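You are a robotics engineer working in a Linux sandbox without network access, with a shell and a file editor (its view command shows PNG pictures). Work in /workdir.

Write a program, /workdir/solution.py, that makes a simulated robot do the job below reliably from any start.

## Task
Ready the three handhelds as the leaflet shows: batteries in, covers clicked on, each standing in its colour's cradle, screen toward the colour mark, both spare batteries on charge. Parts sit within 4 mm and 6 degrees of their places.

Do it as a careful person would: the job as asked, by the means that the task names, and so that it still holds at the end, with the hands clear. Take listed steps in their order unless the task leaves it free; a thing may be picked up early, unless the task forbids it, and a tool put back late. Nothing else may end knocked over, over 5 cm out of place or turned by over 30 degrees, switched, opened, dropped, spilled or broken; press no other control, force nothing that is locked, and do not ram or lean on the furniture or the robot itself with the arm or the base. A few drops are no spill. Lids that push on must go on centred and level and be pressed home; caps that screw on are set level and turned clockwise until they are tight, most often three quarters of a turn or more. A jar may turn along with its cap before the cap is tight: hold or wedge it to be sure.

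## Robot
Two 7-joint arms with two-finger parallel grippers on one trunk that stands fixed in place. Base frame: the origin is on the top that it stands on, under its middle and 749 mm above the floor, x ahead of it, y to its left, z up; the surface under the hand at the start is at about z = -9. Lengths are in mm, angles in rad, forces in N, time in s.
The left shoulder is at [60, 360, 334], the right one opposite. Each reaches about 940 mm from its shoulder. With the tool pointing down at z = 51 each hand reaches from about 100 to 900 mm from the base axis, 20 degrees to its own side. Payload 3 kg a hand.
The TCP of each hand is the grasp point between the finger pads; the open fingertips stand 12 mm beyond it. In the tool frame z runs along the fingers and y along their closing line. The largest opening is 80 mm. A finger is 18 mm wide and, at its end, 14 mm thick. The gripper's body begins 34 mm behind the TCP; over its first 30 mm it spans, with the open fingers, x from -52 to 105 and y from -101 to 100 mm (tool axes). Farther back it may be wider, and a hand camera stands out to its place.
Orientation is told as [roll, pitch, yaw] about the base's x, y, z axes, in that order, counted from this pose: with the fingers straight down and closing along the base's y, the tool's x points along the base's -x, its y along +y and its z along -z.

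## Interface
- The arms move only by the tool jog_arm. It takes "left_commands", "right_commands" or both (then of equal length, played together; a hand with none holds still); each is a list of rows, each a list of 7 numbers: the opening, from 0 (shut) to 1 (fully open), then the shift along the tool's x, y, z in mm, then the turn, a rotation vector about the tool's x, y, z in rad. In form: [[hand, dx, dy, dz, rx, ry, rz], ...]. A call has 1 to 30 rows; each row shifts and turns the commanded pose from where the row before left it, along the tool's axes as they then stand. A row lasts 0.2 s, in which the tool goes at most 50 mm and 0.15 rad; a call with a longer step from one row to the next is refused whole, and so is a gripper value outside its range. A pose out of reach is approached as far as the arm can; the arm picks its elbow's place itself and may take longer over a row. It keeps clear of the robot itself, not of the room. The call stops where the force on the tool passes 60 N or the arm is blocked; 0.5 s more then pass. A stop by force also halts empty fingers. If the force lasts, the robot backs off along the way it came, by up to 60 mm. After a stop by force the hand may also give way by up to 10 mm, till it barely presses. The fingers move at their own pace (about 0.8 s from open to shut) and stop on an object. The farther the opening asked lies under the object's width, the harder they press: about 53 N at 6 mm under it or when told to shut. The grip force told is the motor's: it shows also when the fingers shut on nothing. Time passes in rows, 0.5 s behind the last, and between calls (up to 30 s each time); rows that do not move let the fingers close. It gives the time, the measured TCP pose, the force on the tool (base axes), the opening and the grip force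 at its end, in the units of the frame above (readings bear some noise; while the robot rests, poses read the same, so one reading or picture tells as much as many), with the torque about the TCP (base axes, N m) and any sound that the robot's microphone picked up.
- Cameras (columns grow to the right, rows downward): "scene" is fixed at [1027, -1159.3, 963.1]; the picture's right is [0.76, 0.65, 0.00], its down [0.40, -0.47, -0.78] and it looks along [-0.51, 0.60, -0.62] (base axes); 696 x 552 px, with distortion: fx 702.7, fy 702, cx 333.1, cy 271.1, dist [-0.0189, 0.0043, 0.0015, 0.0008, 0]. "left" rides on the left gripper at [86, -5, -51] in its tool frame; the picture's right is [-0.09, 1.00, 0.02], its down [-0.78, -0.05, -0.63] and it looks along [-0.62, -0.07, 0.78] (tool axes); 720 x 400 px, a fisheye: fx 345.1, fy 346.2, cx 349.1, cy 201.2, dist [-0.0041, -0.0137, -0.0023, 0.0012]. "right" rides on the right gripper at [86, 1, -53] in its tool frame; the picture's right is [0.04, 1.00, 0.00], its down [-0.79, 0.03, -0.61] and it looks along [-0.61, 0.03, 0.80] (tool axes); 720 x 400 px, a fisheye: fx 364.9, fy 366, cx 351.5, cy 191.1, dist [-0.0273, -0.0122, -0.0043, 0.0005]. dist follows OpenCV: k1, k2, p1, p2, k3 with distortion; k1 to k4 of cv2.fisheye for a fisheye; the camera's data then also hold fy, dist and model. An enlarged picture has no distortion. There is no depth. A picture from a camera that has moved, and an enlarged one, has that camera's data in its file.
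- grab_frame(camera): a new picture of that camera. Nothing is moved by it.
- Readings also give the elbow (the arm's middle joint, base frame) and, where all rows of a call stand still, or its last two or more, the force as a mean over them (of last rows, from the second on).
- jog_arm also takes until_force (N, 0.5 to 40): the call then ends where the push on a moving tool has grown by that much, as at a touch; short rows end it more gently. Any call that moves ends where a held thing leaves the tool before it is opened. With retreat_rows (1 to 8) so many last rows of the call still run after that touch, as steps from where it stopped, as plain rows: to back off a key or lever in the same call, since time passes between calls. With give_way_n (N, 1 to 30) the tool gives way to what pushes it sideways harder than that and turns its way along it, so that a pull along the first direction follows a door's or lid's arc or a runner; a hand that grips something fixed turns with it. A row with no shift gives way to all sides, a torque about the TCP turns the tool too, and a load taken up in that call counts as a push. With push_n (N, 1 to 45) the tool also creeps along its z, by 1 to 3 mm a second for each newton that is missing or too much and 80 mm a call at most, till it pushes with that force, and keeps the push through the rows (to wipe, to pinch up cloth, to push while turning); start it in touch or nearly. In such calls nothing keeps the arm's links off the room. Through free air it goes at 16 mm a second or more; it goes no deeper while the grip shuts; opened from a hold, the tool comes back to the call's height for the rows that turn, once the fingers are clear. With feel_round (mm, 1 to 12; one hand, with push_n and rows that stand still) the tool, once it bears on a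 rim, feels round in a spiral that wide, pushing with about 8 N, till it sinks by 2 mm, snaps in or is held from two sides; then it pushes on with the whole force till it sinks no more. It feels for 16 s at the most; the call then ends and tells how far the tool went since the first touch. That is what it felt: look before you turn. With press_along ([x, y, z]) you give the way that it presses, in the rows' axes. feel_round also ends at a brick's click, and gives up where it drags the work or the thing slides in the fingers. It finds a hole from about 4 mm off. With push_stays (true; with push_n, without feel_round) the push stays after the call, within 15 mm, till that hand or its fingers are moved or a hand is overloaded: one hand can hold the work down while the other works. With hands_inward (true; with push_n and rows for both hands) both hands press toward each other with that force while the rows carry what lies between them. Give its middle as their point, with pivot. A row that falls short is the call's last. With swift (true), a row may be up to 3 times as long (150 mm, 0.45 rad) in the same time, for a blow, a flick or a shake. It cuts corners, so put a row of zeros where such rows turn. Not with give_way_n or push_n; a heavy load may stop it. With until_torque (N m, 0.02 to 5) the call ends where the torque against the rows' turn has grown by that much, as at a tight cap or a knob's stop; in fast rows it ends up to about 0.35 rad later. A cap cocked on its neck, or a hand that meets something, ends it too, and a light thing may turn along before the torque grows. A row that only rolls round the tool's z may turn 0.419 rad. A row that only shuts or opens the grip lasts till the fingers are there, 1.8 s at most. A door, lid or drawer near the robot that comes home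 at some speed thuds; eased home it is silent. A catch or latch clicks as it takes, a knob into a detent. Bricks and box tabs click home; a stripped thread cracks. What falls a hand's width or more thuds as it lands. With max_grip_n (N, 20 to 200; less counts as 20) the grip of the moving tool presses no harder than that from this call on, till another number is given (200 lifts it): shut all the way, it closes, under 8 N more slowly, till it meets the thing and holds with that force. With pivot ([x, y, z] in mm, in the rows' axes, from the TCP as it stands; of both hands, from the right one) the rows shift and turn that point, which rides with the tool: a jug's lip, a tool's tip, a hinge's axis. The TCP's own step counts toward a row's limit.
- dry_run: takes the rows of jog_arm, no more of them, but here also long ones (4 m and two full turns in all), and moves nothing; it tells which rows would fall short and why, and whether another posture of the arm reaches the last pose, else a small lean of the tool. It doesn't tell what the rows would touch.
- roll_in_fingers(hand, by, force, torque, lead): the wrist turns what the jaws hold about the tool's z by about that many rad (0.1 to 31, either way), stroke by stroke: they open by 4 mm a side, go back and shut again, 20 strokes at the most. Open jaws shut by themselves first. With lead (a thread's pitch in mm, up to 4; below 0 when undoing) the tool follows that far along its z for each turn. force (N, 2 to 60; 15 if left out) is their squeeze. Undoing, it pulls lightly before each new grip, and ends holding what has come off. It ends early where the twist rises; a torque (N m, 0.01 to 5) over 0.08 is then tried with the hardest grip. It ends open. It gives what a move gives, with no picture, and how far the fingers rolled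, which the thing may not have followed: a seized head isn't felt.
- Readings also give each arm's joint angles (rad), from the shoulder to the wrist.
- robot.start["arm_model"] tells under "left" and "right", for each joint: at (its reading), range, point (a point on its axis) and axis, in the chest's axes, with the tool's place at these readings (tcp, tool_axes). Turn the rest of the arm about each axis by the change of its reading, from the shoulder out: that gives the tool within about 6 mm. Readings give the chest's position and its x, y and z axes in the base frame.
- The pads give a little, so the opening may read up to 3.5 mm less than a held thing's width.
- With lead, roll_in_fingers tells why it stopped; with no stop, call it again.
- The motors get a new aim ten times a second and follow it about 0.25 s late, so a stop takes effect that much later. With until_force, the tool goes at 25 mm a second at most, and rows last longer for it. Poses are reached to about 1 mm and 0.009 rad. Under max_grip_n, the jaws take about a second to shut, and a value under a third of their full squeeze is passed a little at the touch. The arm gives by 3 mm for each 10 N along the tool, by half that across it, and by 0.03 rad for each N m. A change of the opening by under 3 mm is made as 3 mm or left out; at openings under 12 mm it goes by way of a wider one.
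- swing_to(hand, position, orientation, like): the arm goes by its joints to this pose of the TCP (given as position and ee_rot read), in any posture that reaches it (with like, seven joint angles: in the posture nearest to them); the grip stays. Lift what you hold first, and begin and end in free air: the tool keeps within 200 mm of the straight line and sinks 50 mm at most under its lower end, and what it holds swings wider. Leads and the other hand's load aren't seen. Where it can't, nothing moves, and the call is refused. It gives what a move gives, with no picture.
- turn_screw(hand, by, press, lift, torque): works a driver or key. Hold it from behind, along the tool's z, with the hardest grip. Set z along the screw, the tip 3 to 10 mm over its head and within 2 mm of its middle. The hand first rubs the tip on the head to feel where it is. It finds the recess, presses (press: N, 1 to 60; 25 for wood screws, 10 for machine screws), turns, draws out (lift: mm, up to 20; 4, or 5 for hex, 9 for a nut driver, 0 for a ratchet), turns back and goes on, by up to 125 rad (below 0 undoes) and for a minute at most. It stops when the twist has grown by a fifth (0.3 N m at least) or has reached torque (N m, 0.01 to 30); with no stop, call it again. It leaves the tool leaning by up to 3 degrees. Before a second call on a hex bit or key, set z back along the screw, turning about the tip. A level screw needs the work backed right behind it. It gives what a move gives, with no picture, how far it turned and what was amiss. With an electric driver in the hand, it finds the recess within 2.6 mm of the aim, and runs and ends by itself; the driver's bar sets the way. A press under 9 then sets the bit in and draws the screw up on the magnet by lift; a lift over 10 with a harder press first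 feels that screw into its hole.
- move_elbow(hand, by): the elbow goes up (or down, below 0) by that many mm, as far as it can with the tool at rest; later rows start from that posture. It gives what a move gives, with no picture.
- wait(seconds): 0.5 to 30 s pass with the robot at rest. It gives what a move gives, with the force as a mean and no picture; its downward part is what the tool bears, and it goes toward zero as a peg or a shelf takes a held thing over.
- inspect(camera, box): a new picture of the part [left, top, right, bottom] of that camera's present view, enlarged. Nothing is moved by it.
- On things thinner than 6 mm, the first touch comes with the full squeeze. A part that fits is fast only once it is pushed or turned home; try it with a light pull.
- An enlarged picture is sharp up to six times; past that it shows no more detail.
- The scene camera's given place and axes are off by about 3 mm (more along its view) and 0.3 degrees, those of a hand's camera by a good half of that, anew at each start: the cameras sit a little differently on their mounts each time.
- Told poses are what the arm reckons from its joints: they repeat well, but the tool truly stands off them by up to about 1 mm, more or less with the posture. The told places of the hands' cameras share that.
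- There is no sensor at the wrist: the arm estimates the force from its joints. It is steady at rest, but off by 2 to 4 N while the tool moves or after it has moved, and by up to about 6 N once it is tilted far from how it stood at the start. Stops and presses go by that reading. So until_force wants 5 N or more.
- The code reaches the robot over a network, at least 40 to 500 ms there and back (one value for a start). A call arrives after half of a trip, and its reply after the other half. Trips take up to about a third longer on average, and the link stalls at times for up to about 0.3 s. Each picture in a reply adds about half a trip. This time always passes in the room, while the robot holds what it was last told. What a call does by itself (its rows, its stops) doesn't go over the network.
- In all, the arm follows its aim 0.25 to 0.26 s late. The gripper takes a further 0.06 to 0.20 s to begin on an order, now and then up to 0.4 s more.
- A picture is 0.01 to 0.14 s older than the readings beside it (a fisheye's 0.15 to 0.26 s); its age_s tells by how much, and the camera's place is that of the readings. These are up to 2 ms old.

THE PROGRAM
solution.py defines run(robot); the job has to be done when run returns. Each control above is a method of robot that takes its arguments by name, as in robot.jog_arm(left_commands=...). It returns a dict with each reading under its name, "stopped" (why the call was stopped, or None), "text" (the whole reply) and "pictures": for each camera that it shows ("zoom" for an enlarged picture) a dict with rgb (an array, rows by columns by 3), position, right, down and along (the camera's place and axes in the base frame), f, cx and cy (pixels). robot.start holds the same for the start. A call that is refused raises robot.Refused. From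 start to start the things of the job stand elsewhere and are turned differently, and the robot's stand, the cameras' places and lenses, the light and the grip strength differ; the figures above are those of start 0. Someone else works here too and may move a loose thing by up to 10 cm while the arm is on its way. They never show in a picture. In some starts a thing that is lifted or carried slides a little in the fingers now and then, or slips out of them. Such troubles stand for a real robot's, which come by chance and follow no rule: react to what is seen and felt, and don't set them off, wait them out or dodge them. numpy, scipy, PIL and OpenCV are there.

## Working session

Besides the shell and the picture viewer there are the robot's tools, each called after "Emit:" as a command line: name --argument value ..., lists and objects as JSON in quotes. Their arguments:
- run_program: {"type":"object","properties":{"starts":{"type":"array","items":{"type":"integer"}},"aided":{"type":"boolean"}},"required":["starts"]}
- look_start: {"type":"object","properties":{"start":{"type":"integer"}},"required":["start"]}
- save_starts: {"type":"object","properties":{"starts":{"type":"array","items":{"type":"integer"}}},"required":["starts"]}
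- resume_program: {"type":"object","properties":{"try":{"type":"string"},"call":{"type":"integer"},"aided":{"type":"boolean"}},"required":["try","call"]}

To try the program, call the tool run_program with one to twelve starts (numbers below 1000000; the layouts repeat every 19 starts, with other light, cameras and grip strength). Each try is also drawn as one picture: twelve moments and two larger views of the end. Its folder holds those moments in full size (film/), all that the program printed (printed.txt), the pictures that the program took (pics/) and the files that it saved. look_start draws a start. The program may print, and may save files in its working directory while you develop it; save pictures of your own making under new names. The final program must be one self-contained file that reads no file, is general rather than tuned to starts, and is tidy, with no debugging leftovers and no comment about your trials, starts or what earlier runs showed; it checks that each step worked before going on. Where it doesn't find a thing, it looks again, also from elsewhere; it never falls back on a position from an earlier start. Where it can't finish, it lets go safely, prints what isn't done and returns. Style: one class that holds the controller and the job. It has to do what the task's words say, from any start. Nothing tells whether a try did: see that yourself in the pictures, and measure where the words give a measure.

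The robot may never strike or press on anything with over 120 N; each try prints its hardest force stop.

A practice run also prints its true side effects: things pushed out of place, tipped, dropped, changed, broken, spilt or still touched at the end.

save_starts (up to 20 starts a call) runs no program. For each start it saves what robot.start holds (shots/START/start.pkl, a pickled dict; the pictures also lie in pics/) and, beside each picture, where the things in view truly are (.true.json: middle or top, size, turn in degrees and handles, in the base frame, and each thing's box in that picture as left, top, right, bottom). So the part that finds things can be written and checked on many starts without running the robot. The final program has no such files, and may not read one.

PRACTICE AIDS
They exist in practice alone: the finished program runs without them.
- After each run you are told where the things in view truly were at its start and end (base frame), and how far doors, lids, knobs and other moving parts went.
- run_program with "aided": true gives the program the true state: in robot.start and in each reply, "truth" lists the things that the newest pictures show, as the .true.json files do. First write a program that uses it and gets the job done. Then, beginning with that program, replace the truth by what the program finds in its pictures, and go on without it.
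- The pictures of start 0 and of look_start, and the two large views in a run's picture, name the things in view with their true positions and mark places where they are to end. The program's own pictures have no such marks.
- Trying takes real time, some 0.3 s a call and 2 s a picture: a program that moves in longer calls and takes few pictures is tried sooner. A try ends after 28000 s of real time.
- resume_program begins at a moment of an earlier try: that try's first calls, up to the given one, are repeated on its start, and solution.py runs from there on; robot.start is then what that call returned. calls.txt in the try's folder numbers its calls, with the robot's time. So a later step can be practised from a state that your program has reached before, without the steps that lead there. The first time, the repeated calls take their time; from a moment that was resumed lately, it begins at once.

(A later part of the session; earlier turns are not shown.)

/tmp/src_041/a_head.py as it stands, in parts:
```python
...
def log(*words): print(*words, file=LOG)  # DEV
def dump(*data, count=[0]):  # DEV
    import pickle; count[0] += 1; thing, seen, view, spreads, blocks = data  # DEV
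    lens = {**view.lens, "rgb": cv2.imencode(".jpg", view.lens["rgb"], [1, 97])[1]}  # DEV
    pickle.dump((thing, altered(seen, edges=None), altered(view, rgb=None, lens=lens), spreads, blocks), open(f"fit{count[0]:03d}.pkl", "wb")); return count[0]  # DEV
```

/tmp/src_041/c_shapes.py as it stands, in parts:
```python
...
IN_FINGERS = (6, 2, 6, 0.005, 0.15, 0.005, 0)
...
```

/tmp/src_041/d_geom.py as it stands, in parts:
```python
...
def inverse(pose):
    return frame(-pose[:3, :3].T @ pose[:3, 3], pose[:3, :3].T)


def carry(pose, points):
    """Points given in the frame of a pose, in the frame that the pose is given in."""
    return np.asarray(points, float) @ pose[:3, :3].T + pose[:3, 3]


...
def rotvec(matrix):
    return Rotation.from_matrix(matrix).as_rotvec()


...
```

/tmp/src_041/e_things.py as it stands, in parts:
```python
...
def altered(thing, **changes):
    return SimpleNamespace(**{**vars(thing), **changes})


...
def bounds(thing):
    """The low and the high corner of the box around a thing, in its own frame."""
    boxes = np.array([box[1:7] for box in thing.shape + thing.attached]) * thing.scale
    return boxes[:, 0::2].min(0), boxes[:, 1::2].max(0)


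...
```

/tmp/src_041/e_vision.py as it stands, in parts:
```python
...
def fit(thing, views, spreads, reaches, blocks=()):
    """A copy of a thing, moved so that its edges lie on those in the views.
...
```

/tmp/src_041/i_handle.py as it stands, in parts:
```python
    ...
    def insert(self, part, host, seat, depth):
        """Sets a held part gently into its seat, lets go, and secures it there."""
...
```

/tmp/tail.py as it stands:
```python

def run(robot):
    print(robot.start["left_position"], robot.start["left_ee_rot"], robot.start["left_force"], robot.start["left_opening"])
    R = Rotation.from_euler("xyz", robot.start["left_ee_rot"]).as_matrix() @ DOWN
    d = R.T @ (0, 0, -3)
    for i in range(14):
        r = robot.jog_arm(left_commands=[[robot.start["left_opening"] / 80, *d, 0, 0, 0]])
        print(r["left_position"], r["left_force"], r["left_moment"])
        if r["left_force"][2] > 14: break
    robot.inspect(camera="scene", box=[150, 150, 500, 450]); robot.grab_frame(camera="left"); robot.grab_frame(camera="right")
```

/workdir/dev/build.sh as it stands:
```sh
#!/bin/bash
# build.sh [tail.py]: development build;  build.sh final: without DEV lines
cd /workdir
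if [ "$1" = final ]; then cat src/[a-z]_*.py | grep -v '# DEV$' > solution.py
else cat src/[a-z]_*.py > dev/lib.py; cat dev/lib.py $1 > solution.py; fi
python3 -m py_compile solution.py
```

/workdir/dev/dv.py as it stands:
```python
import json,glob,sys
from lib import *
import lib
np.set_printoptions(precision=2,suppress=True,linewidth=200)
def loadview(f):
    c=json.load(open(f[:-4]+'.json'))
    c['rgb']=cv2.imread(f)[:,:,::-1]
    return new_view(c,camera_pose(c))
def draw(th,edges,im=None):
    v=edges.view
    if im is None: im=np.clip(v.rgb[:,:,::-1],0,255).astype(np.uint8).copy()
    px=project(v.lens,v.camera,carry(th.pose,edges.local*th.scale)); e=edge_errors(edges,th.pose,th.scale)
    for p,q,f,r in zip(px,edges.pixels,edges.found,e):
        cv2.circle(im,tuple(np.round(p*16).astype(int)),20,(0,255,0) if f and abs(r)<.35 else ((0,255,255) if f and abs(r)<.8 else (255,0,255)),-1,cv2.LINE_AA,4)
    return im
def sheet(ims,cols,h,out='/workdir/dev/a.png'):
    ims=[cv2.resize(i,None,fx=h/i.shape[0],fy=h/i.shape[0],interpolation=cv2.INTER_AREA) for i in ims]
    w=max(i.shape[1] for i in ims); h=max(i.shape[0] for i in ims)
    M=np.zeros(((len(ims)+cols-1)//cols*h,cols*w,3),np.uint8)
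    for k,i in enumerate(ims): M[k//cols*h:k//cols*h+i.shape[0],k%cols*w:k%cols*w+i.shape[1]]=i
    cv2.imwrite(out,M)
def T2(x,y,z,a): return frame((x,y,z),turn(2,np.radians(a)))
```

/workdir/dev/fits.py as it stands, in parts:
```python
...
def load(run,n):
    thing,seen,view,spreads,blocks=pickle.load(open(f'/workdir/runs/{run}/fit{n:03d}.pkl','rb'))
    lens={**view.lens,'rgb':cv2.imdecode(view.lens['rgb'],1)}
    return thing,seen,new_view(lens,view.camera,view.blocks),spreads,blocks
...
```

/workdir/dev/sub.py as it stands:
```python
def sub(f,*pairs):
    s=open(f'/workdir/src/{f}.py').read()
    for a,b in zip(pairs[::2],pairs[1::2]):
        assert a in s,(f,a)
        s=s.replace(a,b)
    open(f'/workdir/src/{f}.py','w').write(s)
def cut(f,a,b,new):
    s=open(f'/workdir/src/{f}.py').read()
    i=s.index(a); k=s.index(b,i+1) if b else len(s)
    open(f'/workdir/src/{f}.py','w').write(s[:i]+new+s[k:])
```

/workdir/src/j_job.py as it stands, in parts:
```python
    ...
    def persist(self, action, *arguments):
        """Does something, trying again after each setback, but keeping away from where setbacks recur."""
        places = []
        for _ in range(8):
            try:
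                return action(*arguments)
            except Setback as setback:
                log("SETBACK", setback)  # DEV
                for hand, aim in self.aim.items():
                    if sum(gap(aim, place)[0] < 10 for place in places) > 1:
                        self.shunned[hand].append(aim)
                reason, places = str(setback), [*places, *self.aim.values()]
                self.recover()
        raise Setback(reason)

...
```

View /workdir/dev/a.png

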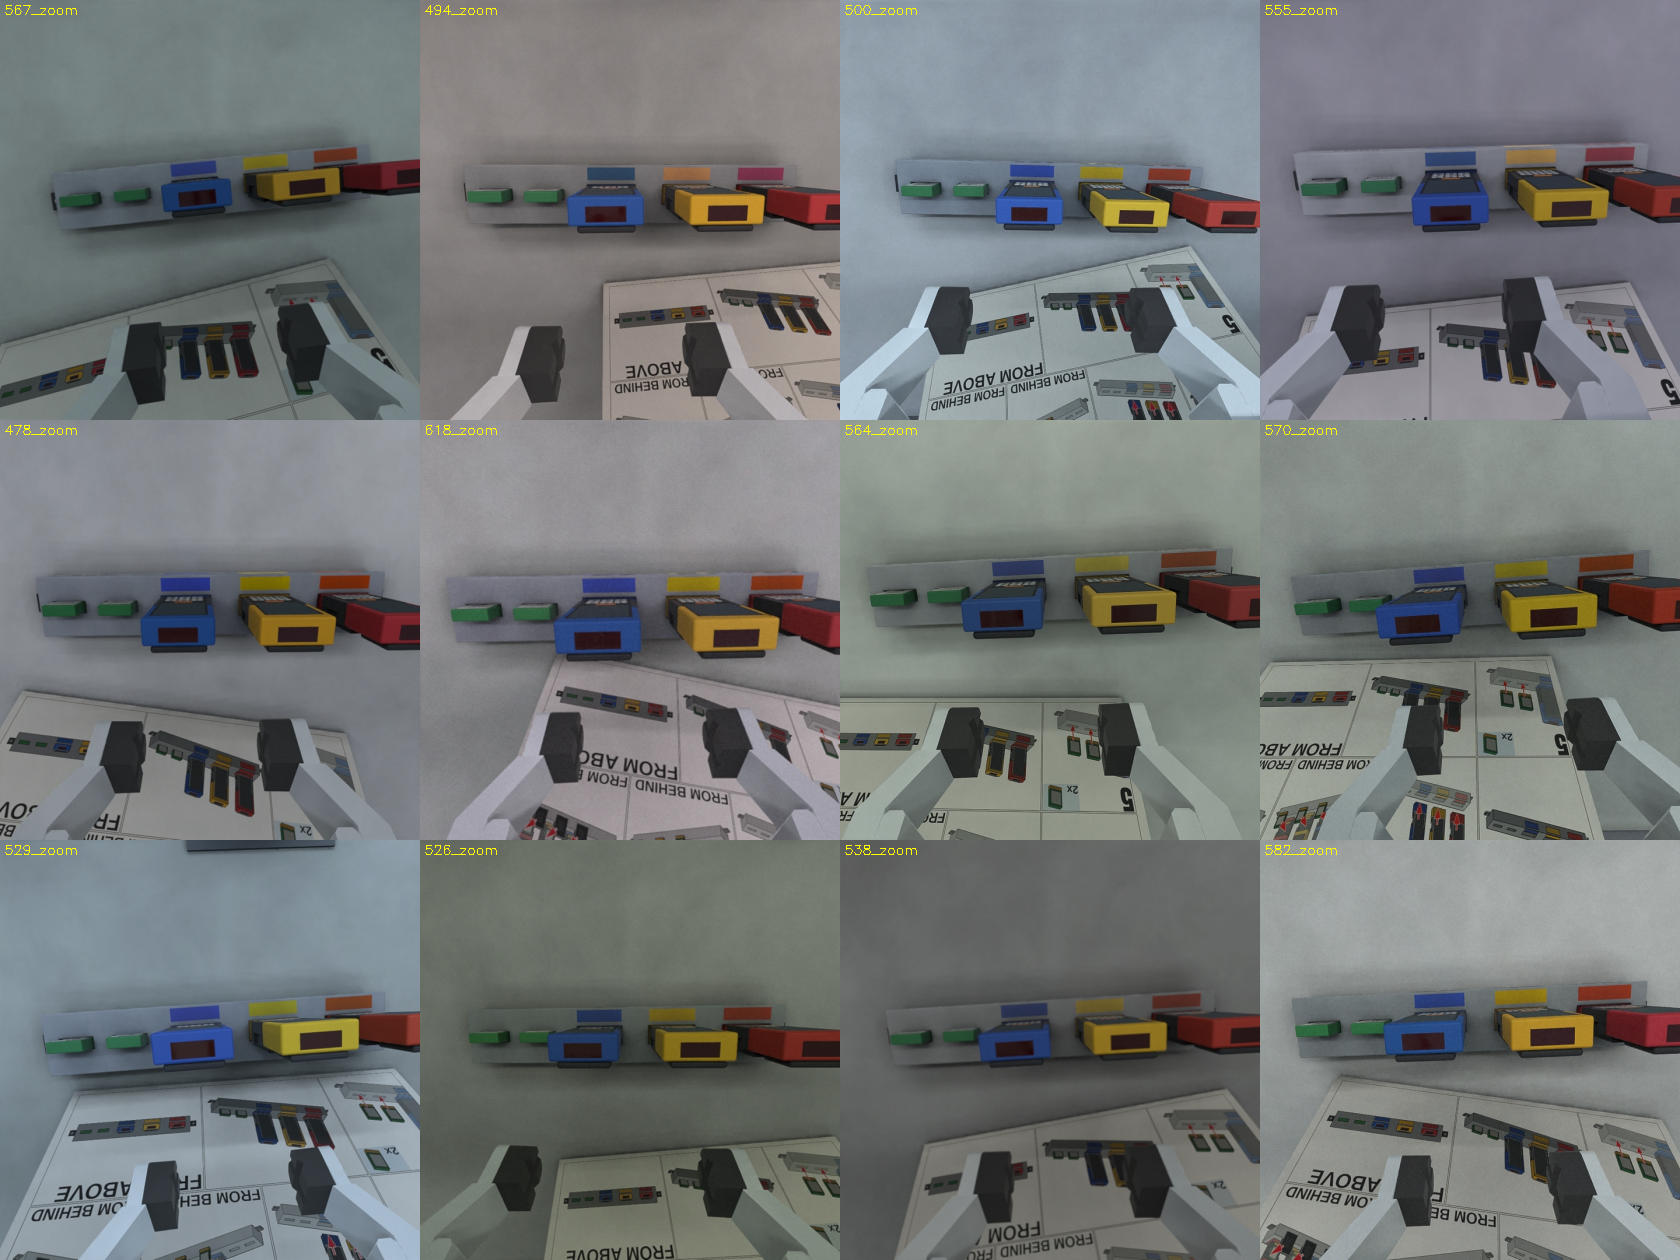

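```bash
cd /workdir && python3 - <<'E'
exec(open('dev/sub.py').read())
sub('j_job', '''                log("SETBACK", setback)  # DEV
''', '''                log("SETBACK", setback)  # DEV
                print(f"Trying again, as {setback}.")
''')
E
dev/build.sh; python3 -c "import ast;ast.parse(open('solution.py').read())"
```

```text
(no output)
```

Emit:
run_program --starts '[188,189,190,191,192,193,194,195,196,197,198,199]'

```text
start 188: the program ran to its end; ended at 1169 s after 697 calls; force stops 0; side effects: none; picture: runs/043_start188/film.png
truly, at the start (base frame, mm): red handheld middle [290.0, 53.0, 6.0], turned -98.0 degrees; battery middle [392.0, 326.0, -2.0], turned -146.0 degrees; yellow handheld middle [209.0, -139.0, 6.0], turned -157.0 degrees; battery middle [275.0, -307.0, -2.0], turned -75.0 degrees; blue handheld middle [267.0, 175.0, 6.0], turned -119.0 degrees; battery middle [495.0, -204.0, -2.0], turned 13.0 degrees; battery middle [128.0, 33.0, -2.0], turned 36.0 degrees; battery middle [183.0, -333.0, -2.0], turned 54.0 degrees; battery cover middle [0.0, 180.0, -1.0], turned 111.0 degrees; battery cover middle [200.0, 501.0, -1.0], turned 99.0 degrees; battery cover middle [458.0, -287.0, -1.0], turned 84.0 degrees; leaflet middle [614.0, 90.0, 128.0], turned -96.0 degrees
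truly, at the end (base frame, mm): red handheld middle [407.0, 211.0, 83.0], turned 94.0 degrees; yellow handheld middle [412.0, 119.0, 83.0], turned 94.0 degrees; blue handheld middle [418.0, 28.0, 83.0], turned 94.0 degrees; battery middle [424.0, -109.0, 33.0], turned -86.0 degrees; battery middle [420.0, -48.0, 33.0], turned -85.0 degrees; battery cover middle [419.0, 120.0, 71.0], turned -86.0 degrees; battery cover middle [425.0, 28.0, 71.0], turned -86.0 degrees
Trying again, as the fingers missed the battery.
Trying again, as the cover isn't home.
Trying again, as the fingers don't get down beside the cover.
Trying again, as the fingers don't get down beside the cover.
Trying again, as the cover or a part near it has been moved.

start 189: the program ran to its end; ended at 925 s after 558 calls; force stops 0; side effects: none; picture: runs/043_start189/film.png
truly, at the start (base frame, mm): red handheld middle [244.0, 321.0, 11.0], turned 142.0 degrees; yellow handheld middle [256.0, 85.0, 11.0], turned 114.0 degrees; battery middle [97.0, 47.0, 3.0], turned 107.0 degrees; blue handheld middle [283.0, 210.0, 11.0], turned -77.0 degrees; battery middle [231.0, -189.0, 3.0], turned 138.0 degrees; battery middle [107.0, 244.0, 3.0], turned 167.0 degrees; battery middle [301.0, -98.0, 3.0], turned -151.0 degrees; battery cover middle [386.0, -198.0, 4.0], turned -76.0 degrees; battery cover middle [244.0, 520.0, 4.0], turned -62.0 degrees; battery cover middle [88.0, -195.0, 4.0], turned 145.0 degrees; leaflet middle [586.0, 239.0, 120.0], turned -92.0 degrees
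truly, at the end (base frame, mm): red handheld middle [391.0, 352.0, 83.0], turned 95.0 degrees; yellow handheld middle [400.0, 267.0, 83.0], turned 95.0 degrees; battery middle [412.0, 109.0, 36.0], turned -85.0 degrees; blue handheld middle [407.0, 180.0, 83.0], turned 95.0 degrees; battery middle [417.0, 52.0, 36.0], turned -85.0 degrees; battery cover middle [406.0, 268.0, 72.0], turned -85.0 degrees; battery cover middle [398.0, 353.0, 72.0], turned 95.0 degrees; battery cover middle [414.0, 181.0, 72.0], turned -85.0 degrees
Trying again, as the battery or a part near it has been moved.
Trying again, as something lies under the battery.

start 190: the program ran to its end; ended at 732 s after 439 calls; force stops 0; side effects: none; picture: runs/043_start190/film.png
truly, at the start (base frame, mm): red handheld middle [411.0, -348.0, 6.0], turned -58.0 degrees; battery middle [388.0, -506.0, -2.0], turned 132.0 degrees; yellow handheld middle [236.0, -224.0, 6.0], turned -26.0 degrees; battery middle [640.0, -433.0, -2.0], turned -71.0 degrees; blue handheld middle [268.0, -464.0, 6.0], turned -114.0 degrees; battery middle [596.0, -549.0, -2.0], turned 39.0 degrees; battery middle [123.0, 83.0, -2.0], turned 132.0 degrees; battery middle [485.0, -533.0, -2.0], turned -34.0 degrees; battery cover middle [493.0, -624.0, -2.0], turned 21.0 degrees; battery cover middle [209.0, -92.0, -2.0], turned -60.0 degrees; battery cover middle [130.0, -210.0, -2.0], turned 148.0 degrees; leaflet middle [544.0, 58.0, 129.0], turned -34.0 degrees
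truly, at the end (base frame, mm): red handheld middle [353.0, -74.0, 82.0], turned 130.0 degrees; battery middle [558.0, -321.0, 32.0], turned 130.0 degrees; yellow handheld middle [412.0, -143.0, 83.0], turned 130.0 degrees; blue handheld middle [471.0, -214.0, 83.0], turned 130.0 degrees; battery middle [518.0, -274.0, 32.0], turned 130.0 degrees; battery cover middle [476.0, -209.0, 71.0], turned -50.0 degrees; battery cover middle [418.0, -139.0, 71.0], turned 130.0 degrees; battery cover middle [359.0, -70.0, 71.0], turned -50.0 degrees
Trying again, as the right arm can't reach.
Trying again, as the red handheld isn't in the fingers.

start 191: the program ran to its end; ended at 909 s after 521 calls; force stops 0; side effects: none; picture: runs/043_start191/film.png
truly, at the start (base frame, mm): red handheld middle [301.0, -186.0, 8.0], turned 89.0 degrees; battery middle [255.0, -102.0, -1.0], turned 44.0 degrees; yellow handheld middle [280.0, 11.0, 8.0], turned -74.0 degrees; battery middle [325.0, -399.0, -1.0], turned 36.0 degrees; blue handheld middle [248.0, -274.0, 8.0], turned 83.0 degrees; battery middle [437.0, -641.0, -1.0], turned 16.0 degrees; battery middle [454.0, -522.0, -1.0], turned 26.0 degrees; battery middle [403.0, 219.0, -1.0], turned 124.0 degrees; battery cover middle [132.0, 219.0, 0.0], turned 101.0 degrees; battery cover middle [112.0, 70.0, 0.0], turned 59.0 degrees; battery cover middle [362.0, -522.0, 0.0], turned -166.0 degrees; leaflet middle [629.0, -261.0, 125.0], turned -79.0 degrees
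truly, at the end (base frame, mm): red handheld middle [421.0, 7.0, 89.0], turned 92.0 degrees; yellow handheld middle [425.0, -89.0, 89.0], turned 92.0 degrees; battery middle [433.0, -330.0, 36.0], turned -88.0 degrees; blue handheld middle [429.0, -185.0, 89.0], turned 92.0 degrees; battery middle [431.0, -266.0, 36.0], turned -88.0 degrees; battery cover middle [437.0, -185.0, 76.0], turned 92.0 degrees; battery cover middle [429.0, 7.0, 76.0], turned 92.0 degrees; battery cover middle [433.0, -89.0, 76.0], turned 92.0 degrees
Trying again, as the red handheld doesn't lie as expected.
Trying again, as the cover or a part near it has been moved.

start 192: the program ran to its end; ended at 831 s after 498 calls; force stops 0; side effects: none; picture: runs/043_start192/film.png
truly, at the start (base frame, mm): red handheld middle [218.0, -123.0, 11.0], turned 83.0 degrees; battery middle [238.0, -614.0, 3.0], turned -142.0 degrees; yellow handheld middle [296.0, -333.0, 11.0], turned -6.0 degrees; battery middle [147.0, -510.0, 3.0], turned -123.0 degrees; blue handheld middle [197.0, -46.0, 11.0], turned -97.0 degrees; battery middle [236.0, -494.0, 3.0], turned -117.0 degrees; battery middle [296.0, 302.0, 3.0], turned -140.0 degrees; battery middle [142.0, -226.0, 3.0], turned 30.0 degrees; battery cover middle [326.0, 111.0, 4.0], turned 50.0 degrees; battery cover middle [458.0, -496.0, 4.0], turned 167.0 degrees; battery cover middle [142.0, 99.0, 4.0], turned 58.0 degrees; leaflet middle [605.0, -30.0, 131.0], turned -96.0 degrees
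truly, at the end (base frame, mm): red handheld middle [414.0, -4.0, 88.0], turned 88.0 degrees; yellow handheld middle [410.0, -95.0, 88.0], turned 87.0 degrees; battery middle [399.0, -263.0, 37.0], turned -93.0 degrees; blue handheld middle [405.0, -186.0, 88.0], turned 87.0 degrees; battery middle [396.0, -323.0, 37.0], turned -93.0 degrees; battery cover middle [421.0, -4.0, 76.0], turned 88.0 degrees; battery cover middle [418.0, -96.0, 76.0], turned -93.0 degrees
Trying again, as the right arm was stopped on its way.

start 193: the program ran to its end; ended at 752 s after 453 calls; force stops 0; side effects: none; picture: runs/043_start193/film.png
truly, at the start (base frame, mm): red handheld middle [140.0, 1.0, 10.0], turned 2.0 degrees; battery middle [302.0, -241.0, 2.0], turned 115.0 degrees; yellow handheld middle [200.0, -140.0, 10.0], turned 91.0 degrees; battery middle [237.0, -357.0, 2.0], turned 173.0 degrees; blue handheld middle [293.0, 32.0, 10.0], turned -87.0 degrees; battery middle [341.0, -98.0, 2.0], turned -24.0 degrees; battery middle [296.0, 224.0, 2.0], turned 1.0 degrees; battery middle [411.0, -466.0, 2.0], turned 66.0 degrees; battery cover middle [415.0, 354.0, 3.0], turned 77.0 degrees; battery cover middle [200.0, 133.0, 3.0], turned 38.0 degrees; battery cover middle [399.0, -323.0, 3.0], turned 85.0 degrees; leaflet middle [655.0, 72.0, 139.0], turned -93.0 degrees
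truly, at the end (base frame, mm): red handheld middle [423.0, 116.0, 87.0], turned 93.0 degrees; yellow handheld middle [426.0, 25.0, 87.0], turned 92.0 degrees; battery middle [431.0, -142.0, 37.0], turned -87.0 degrees; blue handheld middle [431.0, -65.0, 87.0], turned 93.0 degrees; battery middle [434.0, -203.0, 37.0], turned -87.0 degrees; battery cover middle [438.0, -65.0, 75.0], turned -87.0 degrees; battery cover middle [433.0, 25.0, 75.0], turned 92.0 degrees
Trying again, as the yellow handheld isn't in the fingers.

start 194: the program ran to its end; ended at 970 s after 522 calls; force stops 0; side effects: none; picture: runs/043_start194/film.png
truly, at the start (base frame, mm): red handheld middle [254.0, 194.0, 3.0], turned 74.0 degrees; battery middle [293.0, -124.0, -4.0], turned 178.0 degrees; yellow handheld middle [160.0, 57.0, 3.0], turned 85.0 degrees; battery middle [297.0, 74.0, -4.0], turned 173.0 degrees; blue handheld middle [265.0, 283.0, 3.0], turned -107.0 degrees; battery middle [251.0, -211.0, -4.0], turned -61.0 degrees; battery middle [506.0, -120.0, -4.0], turned 66.0 degrees; battery middle [87.0, -103.0, -4.0], turned 8.0 degrees; battery cover middle [354.0, 426.0, -3.0], turned 17.0 degrees; battery cover middle [208.0, 487.0, -3.0], turned -96.0 degrees; battery cover middle [249.0, 662.0, -3.0], turned -101.0 degrees; leaflet middle [597.0, 116.0, 113.0], turned -79.0 degrees
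truly, at the end (base frame, mm): red handheld middle [401.0, 313.0, 74.0], turned 92.0 degrees; yellow handheld middle [403.0, 230.0, 74.0], turned 92.0 degrees; blue handheld middle [405.0, 145.0, 74.0], turned 92.0 degrees; battery middle [405.0, 75.0, 27.0], turned -89.0 degrees; battery middle [406.0, 19.0, 27.0], turned -88.0 degrees; battery cover middle [411.0, 145.0, 63.0], turned 92.0 degrees
Trying again, as the battery isn't in the fingers.

start 195: the program ran to its end; ended at 1001 s after 583 calls; force stops 0; side effects: none; picture: runs/043_start195/film.png
truly, at the start (base frame, mm): red handheld middle [128.0, 23.0, 8.0], turned -12.0 degrees; battery middle [262.0, -308.0, 0.0], turned 77.0 degrees; yellow handheld middle [265.0, 8.0, 8.0], turned 130.0 degrees; battery middle [456.0, -416.0, 0.0], turned 154.0 degrees; blue handheld middle [296.0, -176.0, 8.0], turned -100.0 degrees; battery middle [294.0, 207.0, 0.0], turned -27.0 degrees; battery middle [511.0, -286.0, 0.0], turned -47.0 degrees; battery middle [313.0, -472.0, 0.0], turned 78.0 degrees; battery cover middle [357.0, -402.0, 1.0], turned -14.0 degrees; battery cover middle [298.0, 315.0, 1.0], turned 37.0 degrees; battery cover middle [420.0, 293.0, 1.0], turned -57.0 degrees; leaflet middle [644.0, 99.0, 137.0], turned -93.0 degrees
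truly, at the end (base frame, mm): red handheld middle [444.0, 113.0, 81.0], turned 88.0 degrees; battery middle [433.0, -136.0, 33.0], turned -92.0 degrees; yellow handheld middle [440.0, 25.0, 81.0], turned 88.0 degrees; blue handheld middle [438.0, -62.0, 81.0], turned 88.0 degrees; battery middle [431.0, -195.0, 33.0], turned 88.0 degrees; battery cover middle [445.0, -63.0, 70.0], turned 88.0 degrees
Trying again, as the battery isn't in the fingers.
Trying again, as the battery isn't in the fingers.
Trying again, as the battery isn't in the fingers.
Trying again, as the right arm was stopped on its way.

start 196: the program ran to its end; ended at 956 s after 587 calls; force stops 0; side effects: none; picture: runs/043_start196/film.png
truly, at the start (base frame, mm): red handheld middle [373.0, -338.0, 11.0], turned 24.0 degrees; battery middle [234.0, -125.0, 4.0], turned -31.0 degrees; yellow handheld middle [241.0, 200.0, 11.0], turned -94.0 degrees; battery middle [82.0, -125.0, 4.0], turned -66.0 degrees; blue handheld middle [263.0, 60.0, 11.0], turned -95.0 degrees; battery middle [320.0, -96.0, 4.0], turned -140.0 degrees; battery middle [312.0, -18.0, 4.0], turned -101.0 degrees; battery middle [129.0, 472.0, 4.0], turned 125.0 degrees; battery cover middle [85.0, 172.0, 5.0], turned 134.0 degrees; battery cover middle [308.0, -452.0, 5.0], turned 32.0 degrees; leaflet middle [659.0, 35.0, 139.0], turned -77.0 degrees
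truly, at the end (base frame, mm): red handheld middle [401.0, 221.0, 82.0], turned 95.0 degrees; yellow handheld middle [407.0, 136.0, 82.0], turned 95.0 degrees; battery middle [420.0, -75.0, 36.0], turned 94.0 degrees; blue handheld middle [414.0, 51.0, 82.0], turned 94.0 degrees; battery middle [415.0, -20.0, 36.0], turned 94.0 degrees; battery cover middle [421.0, 52.0, 72.0], turned -86.0 degrees

start 197: the program ran to its end; ended at 776 s after 464 calls; force stops 0; side effects: none; picture: runs/043_start197/film.png
truly, at the start (base frame, mm): red handheld middle [194.0, 233.0, 12.0], turned -88.0 degrees; battery middle [256.0, 37.0, 4.0], turned -176.0 degrees; yellow handheld middle [257.0, 486.0, 12.0], turned -73.0 degrees; battery middle [393.0, 593.0, 4.0], turned 39.0 degrees; blue handheld middle [255.0, 359.0, 12.0], turned -91.0 degrees; battery middle [123.0, 121.0, 4.0], turned 66.0 degrees; battery middle [208.0, 693.0, 4.0], turned -85.0 degrees; battery middle [121.0, 533.0, 4.0], turned -33.0 degrees; battery cover middle [304.0, -142.0, 4.0], turned 49.0 degrees; battery cover middle [517.0, 49.0, 4.0], turned -9.0 degrees; battery cover middle [153.0, -54.0, 4.0], turned 158.0 degrees
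truly, at the end (base frame, mm): red handheld middle [407.0, 466.0, 89.0], turned 89.0 degrees; yellow handheld middle [406.0, 373.0, 89.0], turned 89.0 degrees; blue handheld middle [404.0, 282.0, 89.0], turned 89.0 degrees; battery middle [399.0, 204.0, 39.0], turned 89.0 degrees; battery middle [397.0, 142.0, 39.0], turned 89.0 degrees; battery cover middle [413.0, 373.0, 78.0], turned 89.0 degrees; battery cover middle [411.0, 282.0, 78.0], turned -91.0 degrees; battery cover middle [414.0, 466.0, 78.0], turned -91.0 degrees
Trying again, as the red handheld or a part near it has been moved.

start 198: the program ran to its end; ended at 680 s after 396 calls; force stops 0; side effects: none; picture: runs/043_start198/film.png
truly, at the start (base frame, mm): red handheld middle [367.0, -291.0, 5.0], turned 122.0 degrees; battery middle [84.0, 37.0, -3.0], turned -56.0 degrees; yellow handheld middle [311.0, -184.0, 5.0], turned -28.0 degrees; battery middle [397.0, -515.0, -3.0], turned -176.0 degrees; blue handheld middle [57.0, -181.0, 5.0], turned -39.0 degrees; battery middle [559.0, -597.0, -3.0], turned 17.0 degrees; battery middle [359.0, -414.0, -3.0], turned -79.0 degrees; battery middle [193.0, 76.0, -3.0], turned 0.0 degrees; battery cover middle [505.0, -494.0, -2.0], turned 131.0 degrees; battery cover middle [174.0, -11.0, -2.0], turned 136.0 degrees; battery cover middle [760.0, -361.0, -2.0], turned -82.0 degrees; leaflet middle [588.0, 30.0, 116.0], turned -37.0 degrees
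truly, at the end (base frame, mm): red handheld middle [354.0, -25.0, 79.0], turned 129.0 degrees; battery middle [507.0, -221.0, 31.0], turned 129.0 degrees; yellow handheld middle [408.0, -94.0, 79.0], turned 129.0 degrees; blue handheld middle [464.0, -161.0, 79.0], turned 129.0 degrees; battery middle [546.0, -267.0, 31.0], turned -51.0 degrees; battery cover middle [470.0, -157.0, 68.0], turned -51.0 degrees; battery cover middle [359.0, -21.0, 68.0], turned -51.0 degrees

start 199: the program ran to its end; ended at 936 s after 513 calls; force stops 0; side effects: none; picture: runs/043_start199/film.png
truly, at the start (base frame, mm): red handheld middle [232.0, 133.0, 13.0], turned 45.0 degrees; battery middle [302.0, -199.0, 6.0], turned -161.0 degrees; yellow handheld middle [231.0, 4.0, 13.0], turned -98.0 degrees; battery middle [443.0, -413.0, 6.0], turned -28.0 degrees; blue handheld middle [206.0, -103.0, 13.0], turned 94.0 degrees; battery middle [211.0, -186.0, 6.0], turned -16.0 degrees; battery middle [473.0, 286.0, 6.0], turned -51.0 degrees; battery middle [298.0, -298.0, 6.0], turned 47.0 degrees; battery cover middle [229.0, 324.0, 7.0], turned -33.0 degrees; battery cover middle [254.0, 411.0, 7.0], turned -19.0 degrees; battery cover middle [305.0, -411.0, 7.0], turned 160.0 degrees; leaflet middle [663.0, -32.0, 137.0], turned -93.0 degrees
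truly, at the end (base frame, mm): red handheld middle [421.0, 146.0, 86.0], turned 83.0 degrees; battery middle [302.0, -199.0, 6.0], turned -161.0 degrees; yellow handheld middle [411.0, 60.0, 86.0], turned 83.0 degrees; blue handheld middle [190.0, -70.0, 13.0], turned 30.0 degrees; battery middle [298.0, -298.0, 6.0], turned 47.0 degrees; battery cover middle [418.0, 59.0, 75.0], turned 83.0 degrees; battery cover middle [195.0, -80.0, 20.0], turned -150.0 degrees
Trying again, as something lies under the blue handheld.
Trying again, as something lies under the blue handheld.
Trying again, as something lies under the blue handheld.
Trying again, as something lies under the blue handheld.
Trying again, as something lies under the blue handheld.
Trying again, as something lies under the blue handheld.
Trying again, as something lies under the blue handheld.
Trying again, as something lies under the blue handheld.
Stopped: something lies under the blue handheld. Not done: the blue handheld in its cradle, a spare battery on charge, a spare battery on charge.
```

```bash
cd /workdir; n=$(grep -n -m1 "lies under" runs/043_start199/log.txt | cut -d: -f1); sed -n "$((n-14)),$((n+16))p" runs/043_start199/log.txt | cut -c1-170; echo ....; grep -B9 -A4 "lies under" runs/043_start189/log.txt | cut -c1-150; grep -n -A16 "^def landing_grasp" src/e_things.py
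```

```text
  see dock d [0.49 0.15 0.63] r [0. 0. 0.] sup 0.95 cov 0.25 [49]
    lower [ 1.03 -0.02  0.51] [ 1. -5. -1.]
    in [-0.49 -1.06 -1.85] [-0.3 -0.1 -0.5]
    press [ 1.  -1.  -0.1] [-2.1  0.2  8.6] False
  home [-0.53 -0.58 -1.64] tilt 2 sup 0.83 cov 0.65 [50]
choose cost inf None
relocate blue handheld left [ 218. -101.] -> [195. -80.] cost 2.07
pick blue handheld left t=703.9
  see blue handheld d [-0.09 -0.49  0.24] r [ 0.  0. -4.] sup 1.00 cov 0.36 [51]
    lower [ 0.2  -0.43  0.41] [ 0. -3.  2.]
    grip 52.9 of 53.5 [-0.1   0.06 -0.06] [ 0.1 -0.6 -0.6]
  see blue handheld d [1.83 0.   8.92] r [   0. -135.    0.] sup 0.91 cov 0.14 [52]
  see blue handheld d [ 0.13 -0.   -0.32] r [ -0. -11.  -0.] sup 1.00 cov 0.14 [53]
  see blue handheld d [-0.03 -0.    0.07] r [0. 2. 0.] sup 1.00 cov 0.14 [54]
SETBACK something lies under the blue handheld
choose cost inf None
relocate blue handheld left [195. -80.] -> [ 190. -124.] cost 1.76
  see blue handheld d [ 0.01 -0.   -0.01] r [-0. -0. -0.] sup 1.00 cov 0.14 [55]
  see blue handheld d [-0.06 -0.    0.15] r [0. 5. 0.] sup 1.00 cov 0.15 [56]
SETBACK something lies under the blue handheld
choose cost inf None
relocate blue handheld left [ 190. -124.] -> [245. -40.] cost 1.86
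  see blue handheld d [ 0.03 -0.   -0.06] r [-0. -2. -0.] sup 1.00 cov 0.14 [57]
  see blue handheld d [-0.06  0.    0.14] r [-0.  5. -0.] sup 1.00 cov 0.15 [58]
SETBACK something lies under the blue handheld
  gone battery sup 0.00 cov 0.77
  gone battery sup 0.02 cov 0.84
search scene [ 299. -298.   -1.]
  spot battery [ 299. -298.    5.] sup 0.99 cov 1.00
search hand [ 299. -298.   -1.]
search scene [ 300. -198.   -1.]
....
  home [-0.05 -0.06 -0.05] tilt 5 sup 0.99 cov 0.52 [67]
choose cost inf None
relocate battery right [106. 243.] -> [218.  83.] cost 7.18
pick battery right t=820.6
  see battery d [-1.67 -0.21  0.95] r [ 0.  0. -4.] sup 0.95 cov 1.00 [68]
    lower [0.46 0.32 0.05] [ 3. -3. -1.]
    grip 33.2 of 34.2 [-0.11 -0.13  0.14] [ 1.  -3.2  1.5]
  see battery d [2.32 0.1  1.01] r [ 1. -8.  0.] sup 0.94 cov 0.47 [69]
  see battery d [-6.02 -0.   -4.67] r [   0. -180.   -0.] sup 0.88 cov 0.79 [70]
SETBACK something lies under the battery
choose cost 1.26 ('a spare battery on charge', 'right', array([213.,  86.,  26.]))
insert battery t=862.1
  see battery d [ 9.77  0.39 -0.3 ] r [ 1. 26.  0.] sup 0.88 cov 0.96 [71]
  see dock d [-0.38 -0.   -0.  ] r [ 0.  0. -0.] sup 0.14 cov 0.01 [72]
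112:def landing_grasp(part, pose):
113-    """Where the tool will be on a held part that is set down at a pose.
114-
115-    The hand can lean only so far over the table. A part that droops by more swivels back as it is laid flat.
116-    """
117-    if abs(pose[2, 2]) < 0.9:
118-        return inverse(part.in_hand)
119-    tool = lying_frame(part) @ inverse(part.in_hand)
120-    pitch = np.arctan2(tool[2, 0], -tool[2, 2])
121-    lean = np.clip(pitch, -0.42, 0.87)
122-    tool = tool @ frame(rotation=turn(1, lean - pitch))
123-    tool[2, 3] = max(tool[2, 3], grasp_at(0, lean, floor=1.5)[2, 3])
124-    return lying_frame(part) @ tool
125-
126-
127-def touch_on(part, rotation):
128-    """The tool pose with this rotation at which the shut fingers just touch the top of a part."""
```

```bash
cd /workdir && python3 dev/fits.py 3 480 043_start199 51 52 54; sed -n 66,111p src/e_things.py
```

```text
def grounded(part, rotation):
    """The pose in which a part, turned about its foot, touches the plane z = 0."""
    foot = frame((bounds(part)[0][0], 0, 0))
    pose = foot @ frame(rotation=rotation) @ inverse(foot)
    return raised(pose, -points_of(part, pose)[:, 2].min())


def rests(part):
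    """Poses in which a part can rest: flat, on a side, upside down and on its foot."""
    quarters = {"battery": 2, "cover": 3, "handheld": 4}[part.kind]  # the others look the same
    return [grounded(part, rotation) for rotation in (*turn(0, np.arange(quarters) * np.pi / 2), turn(1, -np.pi / 2))]


def is_upside_down(part):
    return part.grasp[2, 2] > 0 if part.hand else part.pose[2, 2] < -0.6


def lying_frame(part):
    """The frame, in a part's own, that is to its side now up what its own is to its top."""
    return frame((0, 0, bounds(part)[1][2]), turn(0, np.pi)) if is_upside_down(part) else frame()


def level_frame(part):
    """A level frame under the middle of a part, square to its edges."""
    edge = part.pose[:2, np.abs(part.pose[2, :3]).argmin()]
    height = np.ptp(bounds(part), axis=0)[np.abs(part.pose[2, :3]).argmax()]
    return raised(frame(middle_of(part), turn(2, np.arctan2(edge[1], edge[0]))), -height / 2)


def upended(spreads, pose):
    """The spreads of a flat thing for one that rests at a pose, on any face."""
    axes = np.argsort(np.abs(pose[2, :3]).argsort())
    return np.array(spreads)[[*axes, *axes + 3, 6]]


def width_of(part, grasp):
    """How wide a part is between the fingers."""
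    return np.ptp(points_of(part, inverse(grasp))[:, 1])


def grasp_at(x, pitch=0.0, yaw=0.0, floor=2.0):
    """A tool pose across a flat part, in the part's frame, with the fingers' lowest corner at the floor's height."""
    height = floor + 12 * np.cos(pitch) + 9 * abs(np.sin(pitch))
    return frame((x, 0, height), turn(2, yaw) @ turn(1, pitch) @ DOWN)
```

View /workdir/dev/a.png

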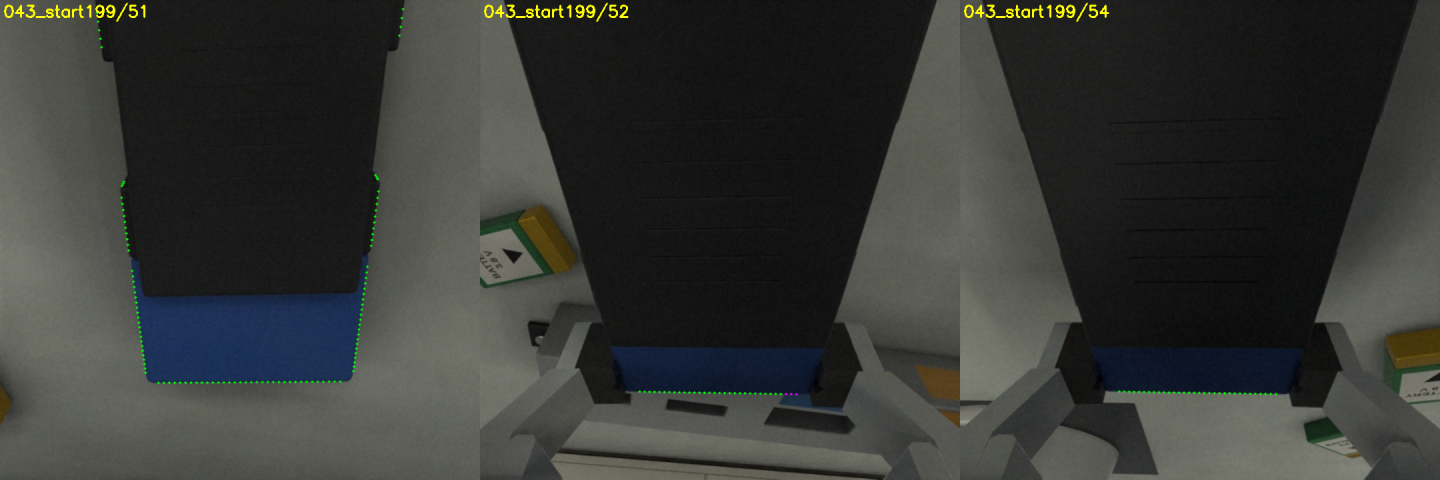

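```bash
cd /workdir; grep -n "attached" src/*.py | cut -c1-170; grep -n -A6 "^def dump" src/*.py | cut -c1-260; sed -n '/^def edges_of/,/^def /p' src/e_vision.py | head -50; sed -n '/^def fit/,/^def /p' src/e_vision.py; cat dev/fits.py | head -20
```

```text
src/e_things.py:13:    attached holds boxes that go with it but whose edges aren't looked for, and host the thing that it
src/e_things.py:19:                           shape=shape_of(kind, colour), attached=[], host=None, pose=pose,
src/e_things.py:42:    boxes = np.array([box[1:7] for box in thing.shape + thing.attached]) * thing.scale
src/e_things.py:62:    boxes = [np.reshape(box[1:7], (3, 2)).T * thing.scale for box in thing.shape + thing.attached if box[0] in colours]
src/e_vision.py:93:    eye, shape = view.camera[:3, 3], thing.shape + thing.attached
src/e_vision.py:197:    shape = thing.shape + thing.attached
src/i_handle.py:210:            whole = altered(host, attached=host.attached + shape_of(part.kind, z=height))
src/i_handle.py:214:                            attached=shape_of(host.kind, host.colour, z=-height))
src/i_handle.py:250:            host.shape, host.attached = (host.shape + boxes, []) if part.kind == "battery" else (host.shape, boxes)
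src/a_head.py:21:def dump(*data, count=[0]):  # DEV
src/a_head.py-22-    import pickle; count[0] += 1; thing, seen, view, spreads, blocks = data  # DEV
src/a_head.py-23-    lens = {**view.lens, "rgb": cv2.imencode(".jpg", view.lens["rgb"], [1, 97])[1]}  # DEV
src/a_head.py-24-    pickle.dump((thing, altered(seen, edges=None), altered(view, rgb=None, lens=lens), spreads, blocks), open(f"fit{count[0]:03d}.pkl", "wb")); return count[0]  # DEV
def fit(thing, views, spreads, reaches, blocks=()):
    """A copy of a thing, moved so that its edges lie on those in the views.

    spreads tells how far it may be off: along and about its own axes, and in size. The copy's
    coverage is the share of its edges that should be in sight, and support the share of those that are there.
    """
    fitted, values = altered(thing), np.zeros(7)

    def placed(values):
        return thing.pose @ frame(values[:3], spin(values[3:6])), thing.scale * (1 + values[6])

    def errors(values):
        return np.concatenate([edge_errors(edges, *placed(values))[edges.found] for edges in fitted.edges])

    for reach in reaches:
        fitted.edges = [find_edges(view, fitted, reach, [*blocks, *view.blocks]) for view in views]
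        pixel = 1 / np.median(np.concatenate([edges.density for edges in fitted.edges] + [[1.0]]))
        values = settle(errors, values, spreads, max(0.4 * reach, 0.6 * pixel))
        fitted.pose, fitted.scale = placed(values)
    expected = sum(len(edges.found) for edges in fitted.edges)
    close = (np.abs(errors(values)) < max(0.7, 1.2 * pixel)).sum()
    fitted.support = close / max(expected, 1)
    fitted.coverage = expected / max(sum(edges.count for edges in fitted.edges), 1)
    return fitted


def best_fit(fits):
import pickle,sys,os
os.chdir('/tmp'); sys.path.insert(0,'/workdir/dev')
from dv import *
def load(run,n):
    thing,seen,view,spreads,blocks=pickle.load(open(f'/workdir/runs/{run}/fit{n:03d}.pkl','rb'))
    lens={**view.lens,'rgb':cv2.imdecode(view.lens['rgb'],1)}
    return thing,seen,new_view(lens,view.camera,view.blocks),spreads,blocks
if __name__=='__main__':
    ims=[]; run=None
    for a in sys.argv[3:]:
        if '_' in a: run=a+'/'; continue
        thing,seen,view,spreads,blocks=load(run[:-1],int(a))
        im=draw(seen,find_edges(view,seen,.8,[*blocks,*view.blocks])); cv2.putText(im,run+a,(5,25),0,.8,(0,255,255),2); ims.append(im)
    sheet(ims,int(sys.argv[1]),int(sys.argv[2]))
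```

```bash
cd /workdir && cat > dev/covtest.py <<'E'
import sys,glob,re
sys.path.insert(0,'/workdir/dev')
from fits import *
rows=[]
for d in sorted(glob.glob('/workdir/runs/043_*')+glob.glob('/workdir/runs/041_*')):
    run=d.split('/')[-1]; lines=open(d+'/log.txt').read().splitlines()
    for i,l in enumerate(lines):
        m=re.match(r'  see \w+ handheld .*\[(\d+)\]$',l)
        if not m: continue
        n=int(m[1]); thing,seen,_,spreads,blocks=pickle.load(open(f'{d}/fit{n:03d}.pkl','rb'))
        if not thing.attached or tuple(spreads)!=tuple(IN_FINGERS): continue
        thing,seen,view,spreads,blocks=load(run,n)
        own=altered(thing,shape=thing.shape+thing.attached,attached=[])
        a=fit(own,[view],spreads,(5,3,1.5,.8),blocks); b=fit(altered(own,pose=seen.pose),[view],spreads,(5,3,1.5,.8),blocks)
        new=b if b.support>a.support+.05 else a
        foot=bounds(thing)[0]*(1,0,0)+(0,0,11); ch=inverse(seen.pose)@new.pose
        rows.append((run,n,'nod' in lines[i-1],seen.support,seen.coverage,new.support,new.coverage,carry(ch,foot)-foot,rotvec(ch[:3,:3])[1]))
pickle.dump(rows,open('/tmp/cov.pkl','wb'))
for nod in (True,False):
    R=[r for r in rows if r[2]==nod]; F=np.array([r[7] for r in R])
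    print(nod,len(R),'old',np.mean([r[3:5] for r in R],0).round(2),'new',np.mean([r[5:7] for r in R],0).round(2),'foot',F.mean(0).round(2),F.std(0).round(2),'min sup',min(r[5] for r in R).round(2))
for r in rows:
    if np.abs(r[7]).max()>1.2 or abs(r[8])>.025 or r[5]<.8: print(r[0],r[1],r[2],np.round(r[3:7],2),r[7].round(1),round(r[8],3))
E
timeout 560 python3 dev/covtest.py | head -40
```

```text
True 71 old [0.99 0.82] new [0.99 0.85] foot [0.06 0.   0.17] [0.03 0.01 0.09] min sup 0.94
False 177 old [0.99 0.62] new [0.96 0.69] foot [ 0.13 -0.07  0.33] [0.77 0.34 0.49] min sup 0.68
043_start192 50 False [0.99 0.76 1.   0.73] [-0.  -0.2  1.2] 0.008
043_start192 51 False [1.   0.76 0.93 0.73] [-0.  -0.2  1.4] 0.009
043_start197 53 False [0.97 0.76 0.96 0.63] [0.  0.1 1.3] 0.009
043_start199 52 False [0.91 0.14 0.96 0.4 ] [-1.1  0.3  0.2] 0.126
043_start199 53 False [1.   0.14 0.97 0.4 ] [-1.  -0.   0.4] 0.139
043_start199 54 False [1.   0.14 0.98 0.4 ] [-1.1  0.2  0.3] 0.131
043_start199 55 False [1.   0.14 0.97 0.4 ] [-1.3  0.1  0.2] 0.132
043_start199 56 False [1.   0.15 0.99 0.39] [-1.6 -0.1  0. ] 0.123
043_start199 57 False [1.   0.14 0.98 0.4 ] [-1.4  0.2  0.1] 0.127
043_start199 58 False [1.   0.15 0.96 0.4 ] [-1.4 -0.3  0.1] 0.117
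043_start199 59 False [1.   0.14 0.7  0.4 ] [ 2.9 -1.3  2.2] 0.178
043_start199 60 False [1.   0.14 0.68 0.4 ] [ 3.7 -1.5  2.4] 0.17
043_start199 61 False [1.   0.14 0.69 0.4 ] [ 3.3 -1.6  2.3] 0.17
043_start199 62 False [1.   0.14 0.68 0.4 ] [ 3.7 -1.5  2.4] 0.168
043_start199 63 False [1.   0.14 0.69 0.4 ] [ 2.5 -1.3  2. ] 0.168
043_start199 64 False [0.97 0.14 0.69 0.4 ] [ 2.8 -1.4  2. ] 0.167
043_start199 65 False [1.   0.14 0.69 0.4 ] [ 3.4 -1.7  2.3] 0.162
043_start199 66 False [1.   0.14 0.7  0.4 ] [ 2.2 -1.1  1.8] 0.16
043_start199 67 False [1.   0.14 0.69 0.4 ] [ 2.7 -1.1  2. ] 0.161
043_start199 68 False [1.   0.14 0.69 0.4 ] [ 2.4 -1.   1.8] 0.147
043_start199 69 False [1.   0.14 0.97 0.4 ] [-1.6  0.3  0.3] 0.168
```

```bash
cd /workdir && sed -e 's/tuple(spreads)!=tuple(IN_FINGERS)/tuple(spreads)==tuple(IN_FINGERS) or thing.kind!="handheld" or len(thing.shape)<14/' -e "s/r'  see \\\\w+ handheld \.\*/r'(?:  see \\\\w+ handheld|final|  home|  examine) .*/" -e "s/'nod' in lines\[i-1\]/l.startswith('final')/" dev/covtest.py > dev/covtest2.py; timeout 560 python3 dev/covtest2.py | head -14; sed -n 8,22p src/e_things.py
```

```text
True 69 old [0.95 0.84] new [0.84 1.  ] foot [0.07 0.08 0.  ] [0.38 0.53 0.3 ] min sup 0.65
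False 265 old [0.98 0.9 ] new [0.98 0.89] foot [ 0.03 -0.01  0.09] [0.05 0.04 0.24] min sup 0.73
041_start121 68 True [0.98 0.83 0.79 1.  ] [ 0.1  0.6 -0.1] -0.0
041_start166 72 True [0.89 0.83 0.65 1.  ] [ 0.1 -1.   0.2] 0.002
041_start166 74 True [0.94 0.92 0.82 1.  ] [0.1 0.5 1.4] 0.009
041_start167 40 False [0.73 0.65 0.75 0.6 ] [ 0.1 -0.  -0.8] -0.006
041_start167 69 True [0.98 0.79 0.75 1.  ] [ 0.5 -0.7  0.1] 0.001
041_start168 69 True [0.96 0.77 0.73 1.  ] [-0.7 -1.6 -0. ] -0.001
041_start169 76 True [0.99 0.78 0.78 1.  ] [-0.6  0.8 -0.4] -0.004
041_start170 72 True [0.95 0.89 0.78 1.  ] [0.  0.1 0.1] 0.001
041_start171 72 True [0.96 0.79 0.81 1.  ] [-0.7  1.7 -0.6] -0.005
041_start173 68 True [0.95 0.81 0.78 1.  ] [-0.5  2.  -0.4] -0.003
041_start173 70 True [0.9  0.85 0.82 1.  ] [-0.9  1.2 -0.7] -0.006
041_start174 65 True [0.9  0.82 0.77 1.  ] [ 0.5 -0.1  0.3] 0.003


def new_thing(kind, colour=None, scale=1.0, pose=None):
    """A thing of the job.

    attached holds boxes that go with it but whose edges aren't looked for, and host the thing that it
    was put into. It is resting if one of its faces lies on the table.
    While a hand holds it, in_hand is its pose in that tool's frame; grasp (the tool's pose in its own
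    frame) and gripped (the opening) tell how it was taken.
    """
    return SimpleNamespace(kind=kind, colour=colour, name=f"{colour} {kind}" if colour else kind, scale=scale,
                           shape=shape_of(kind, colour), attached=[], host=None, pose=pose,
                           found=False, resting=True, done=False, hand=None, in_hand=None, grasp=None, gripped=None)
```

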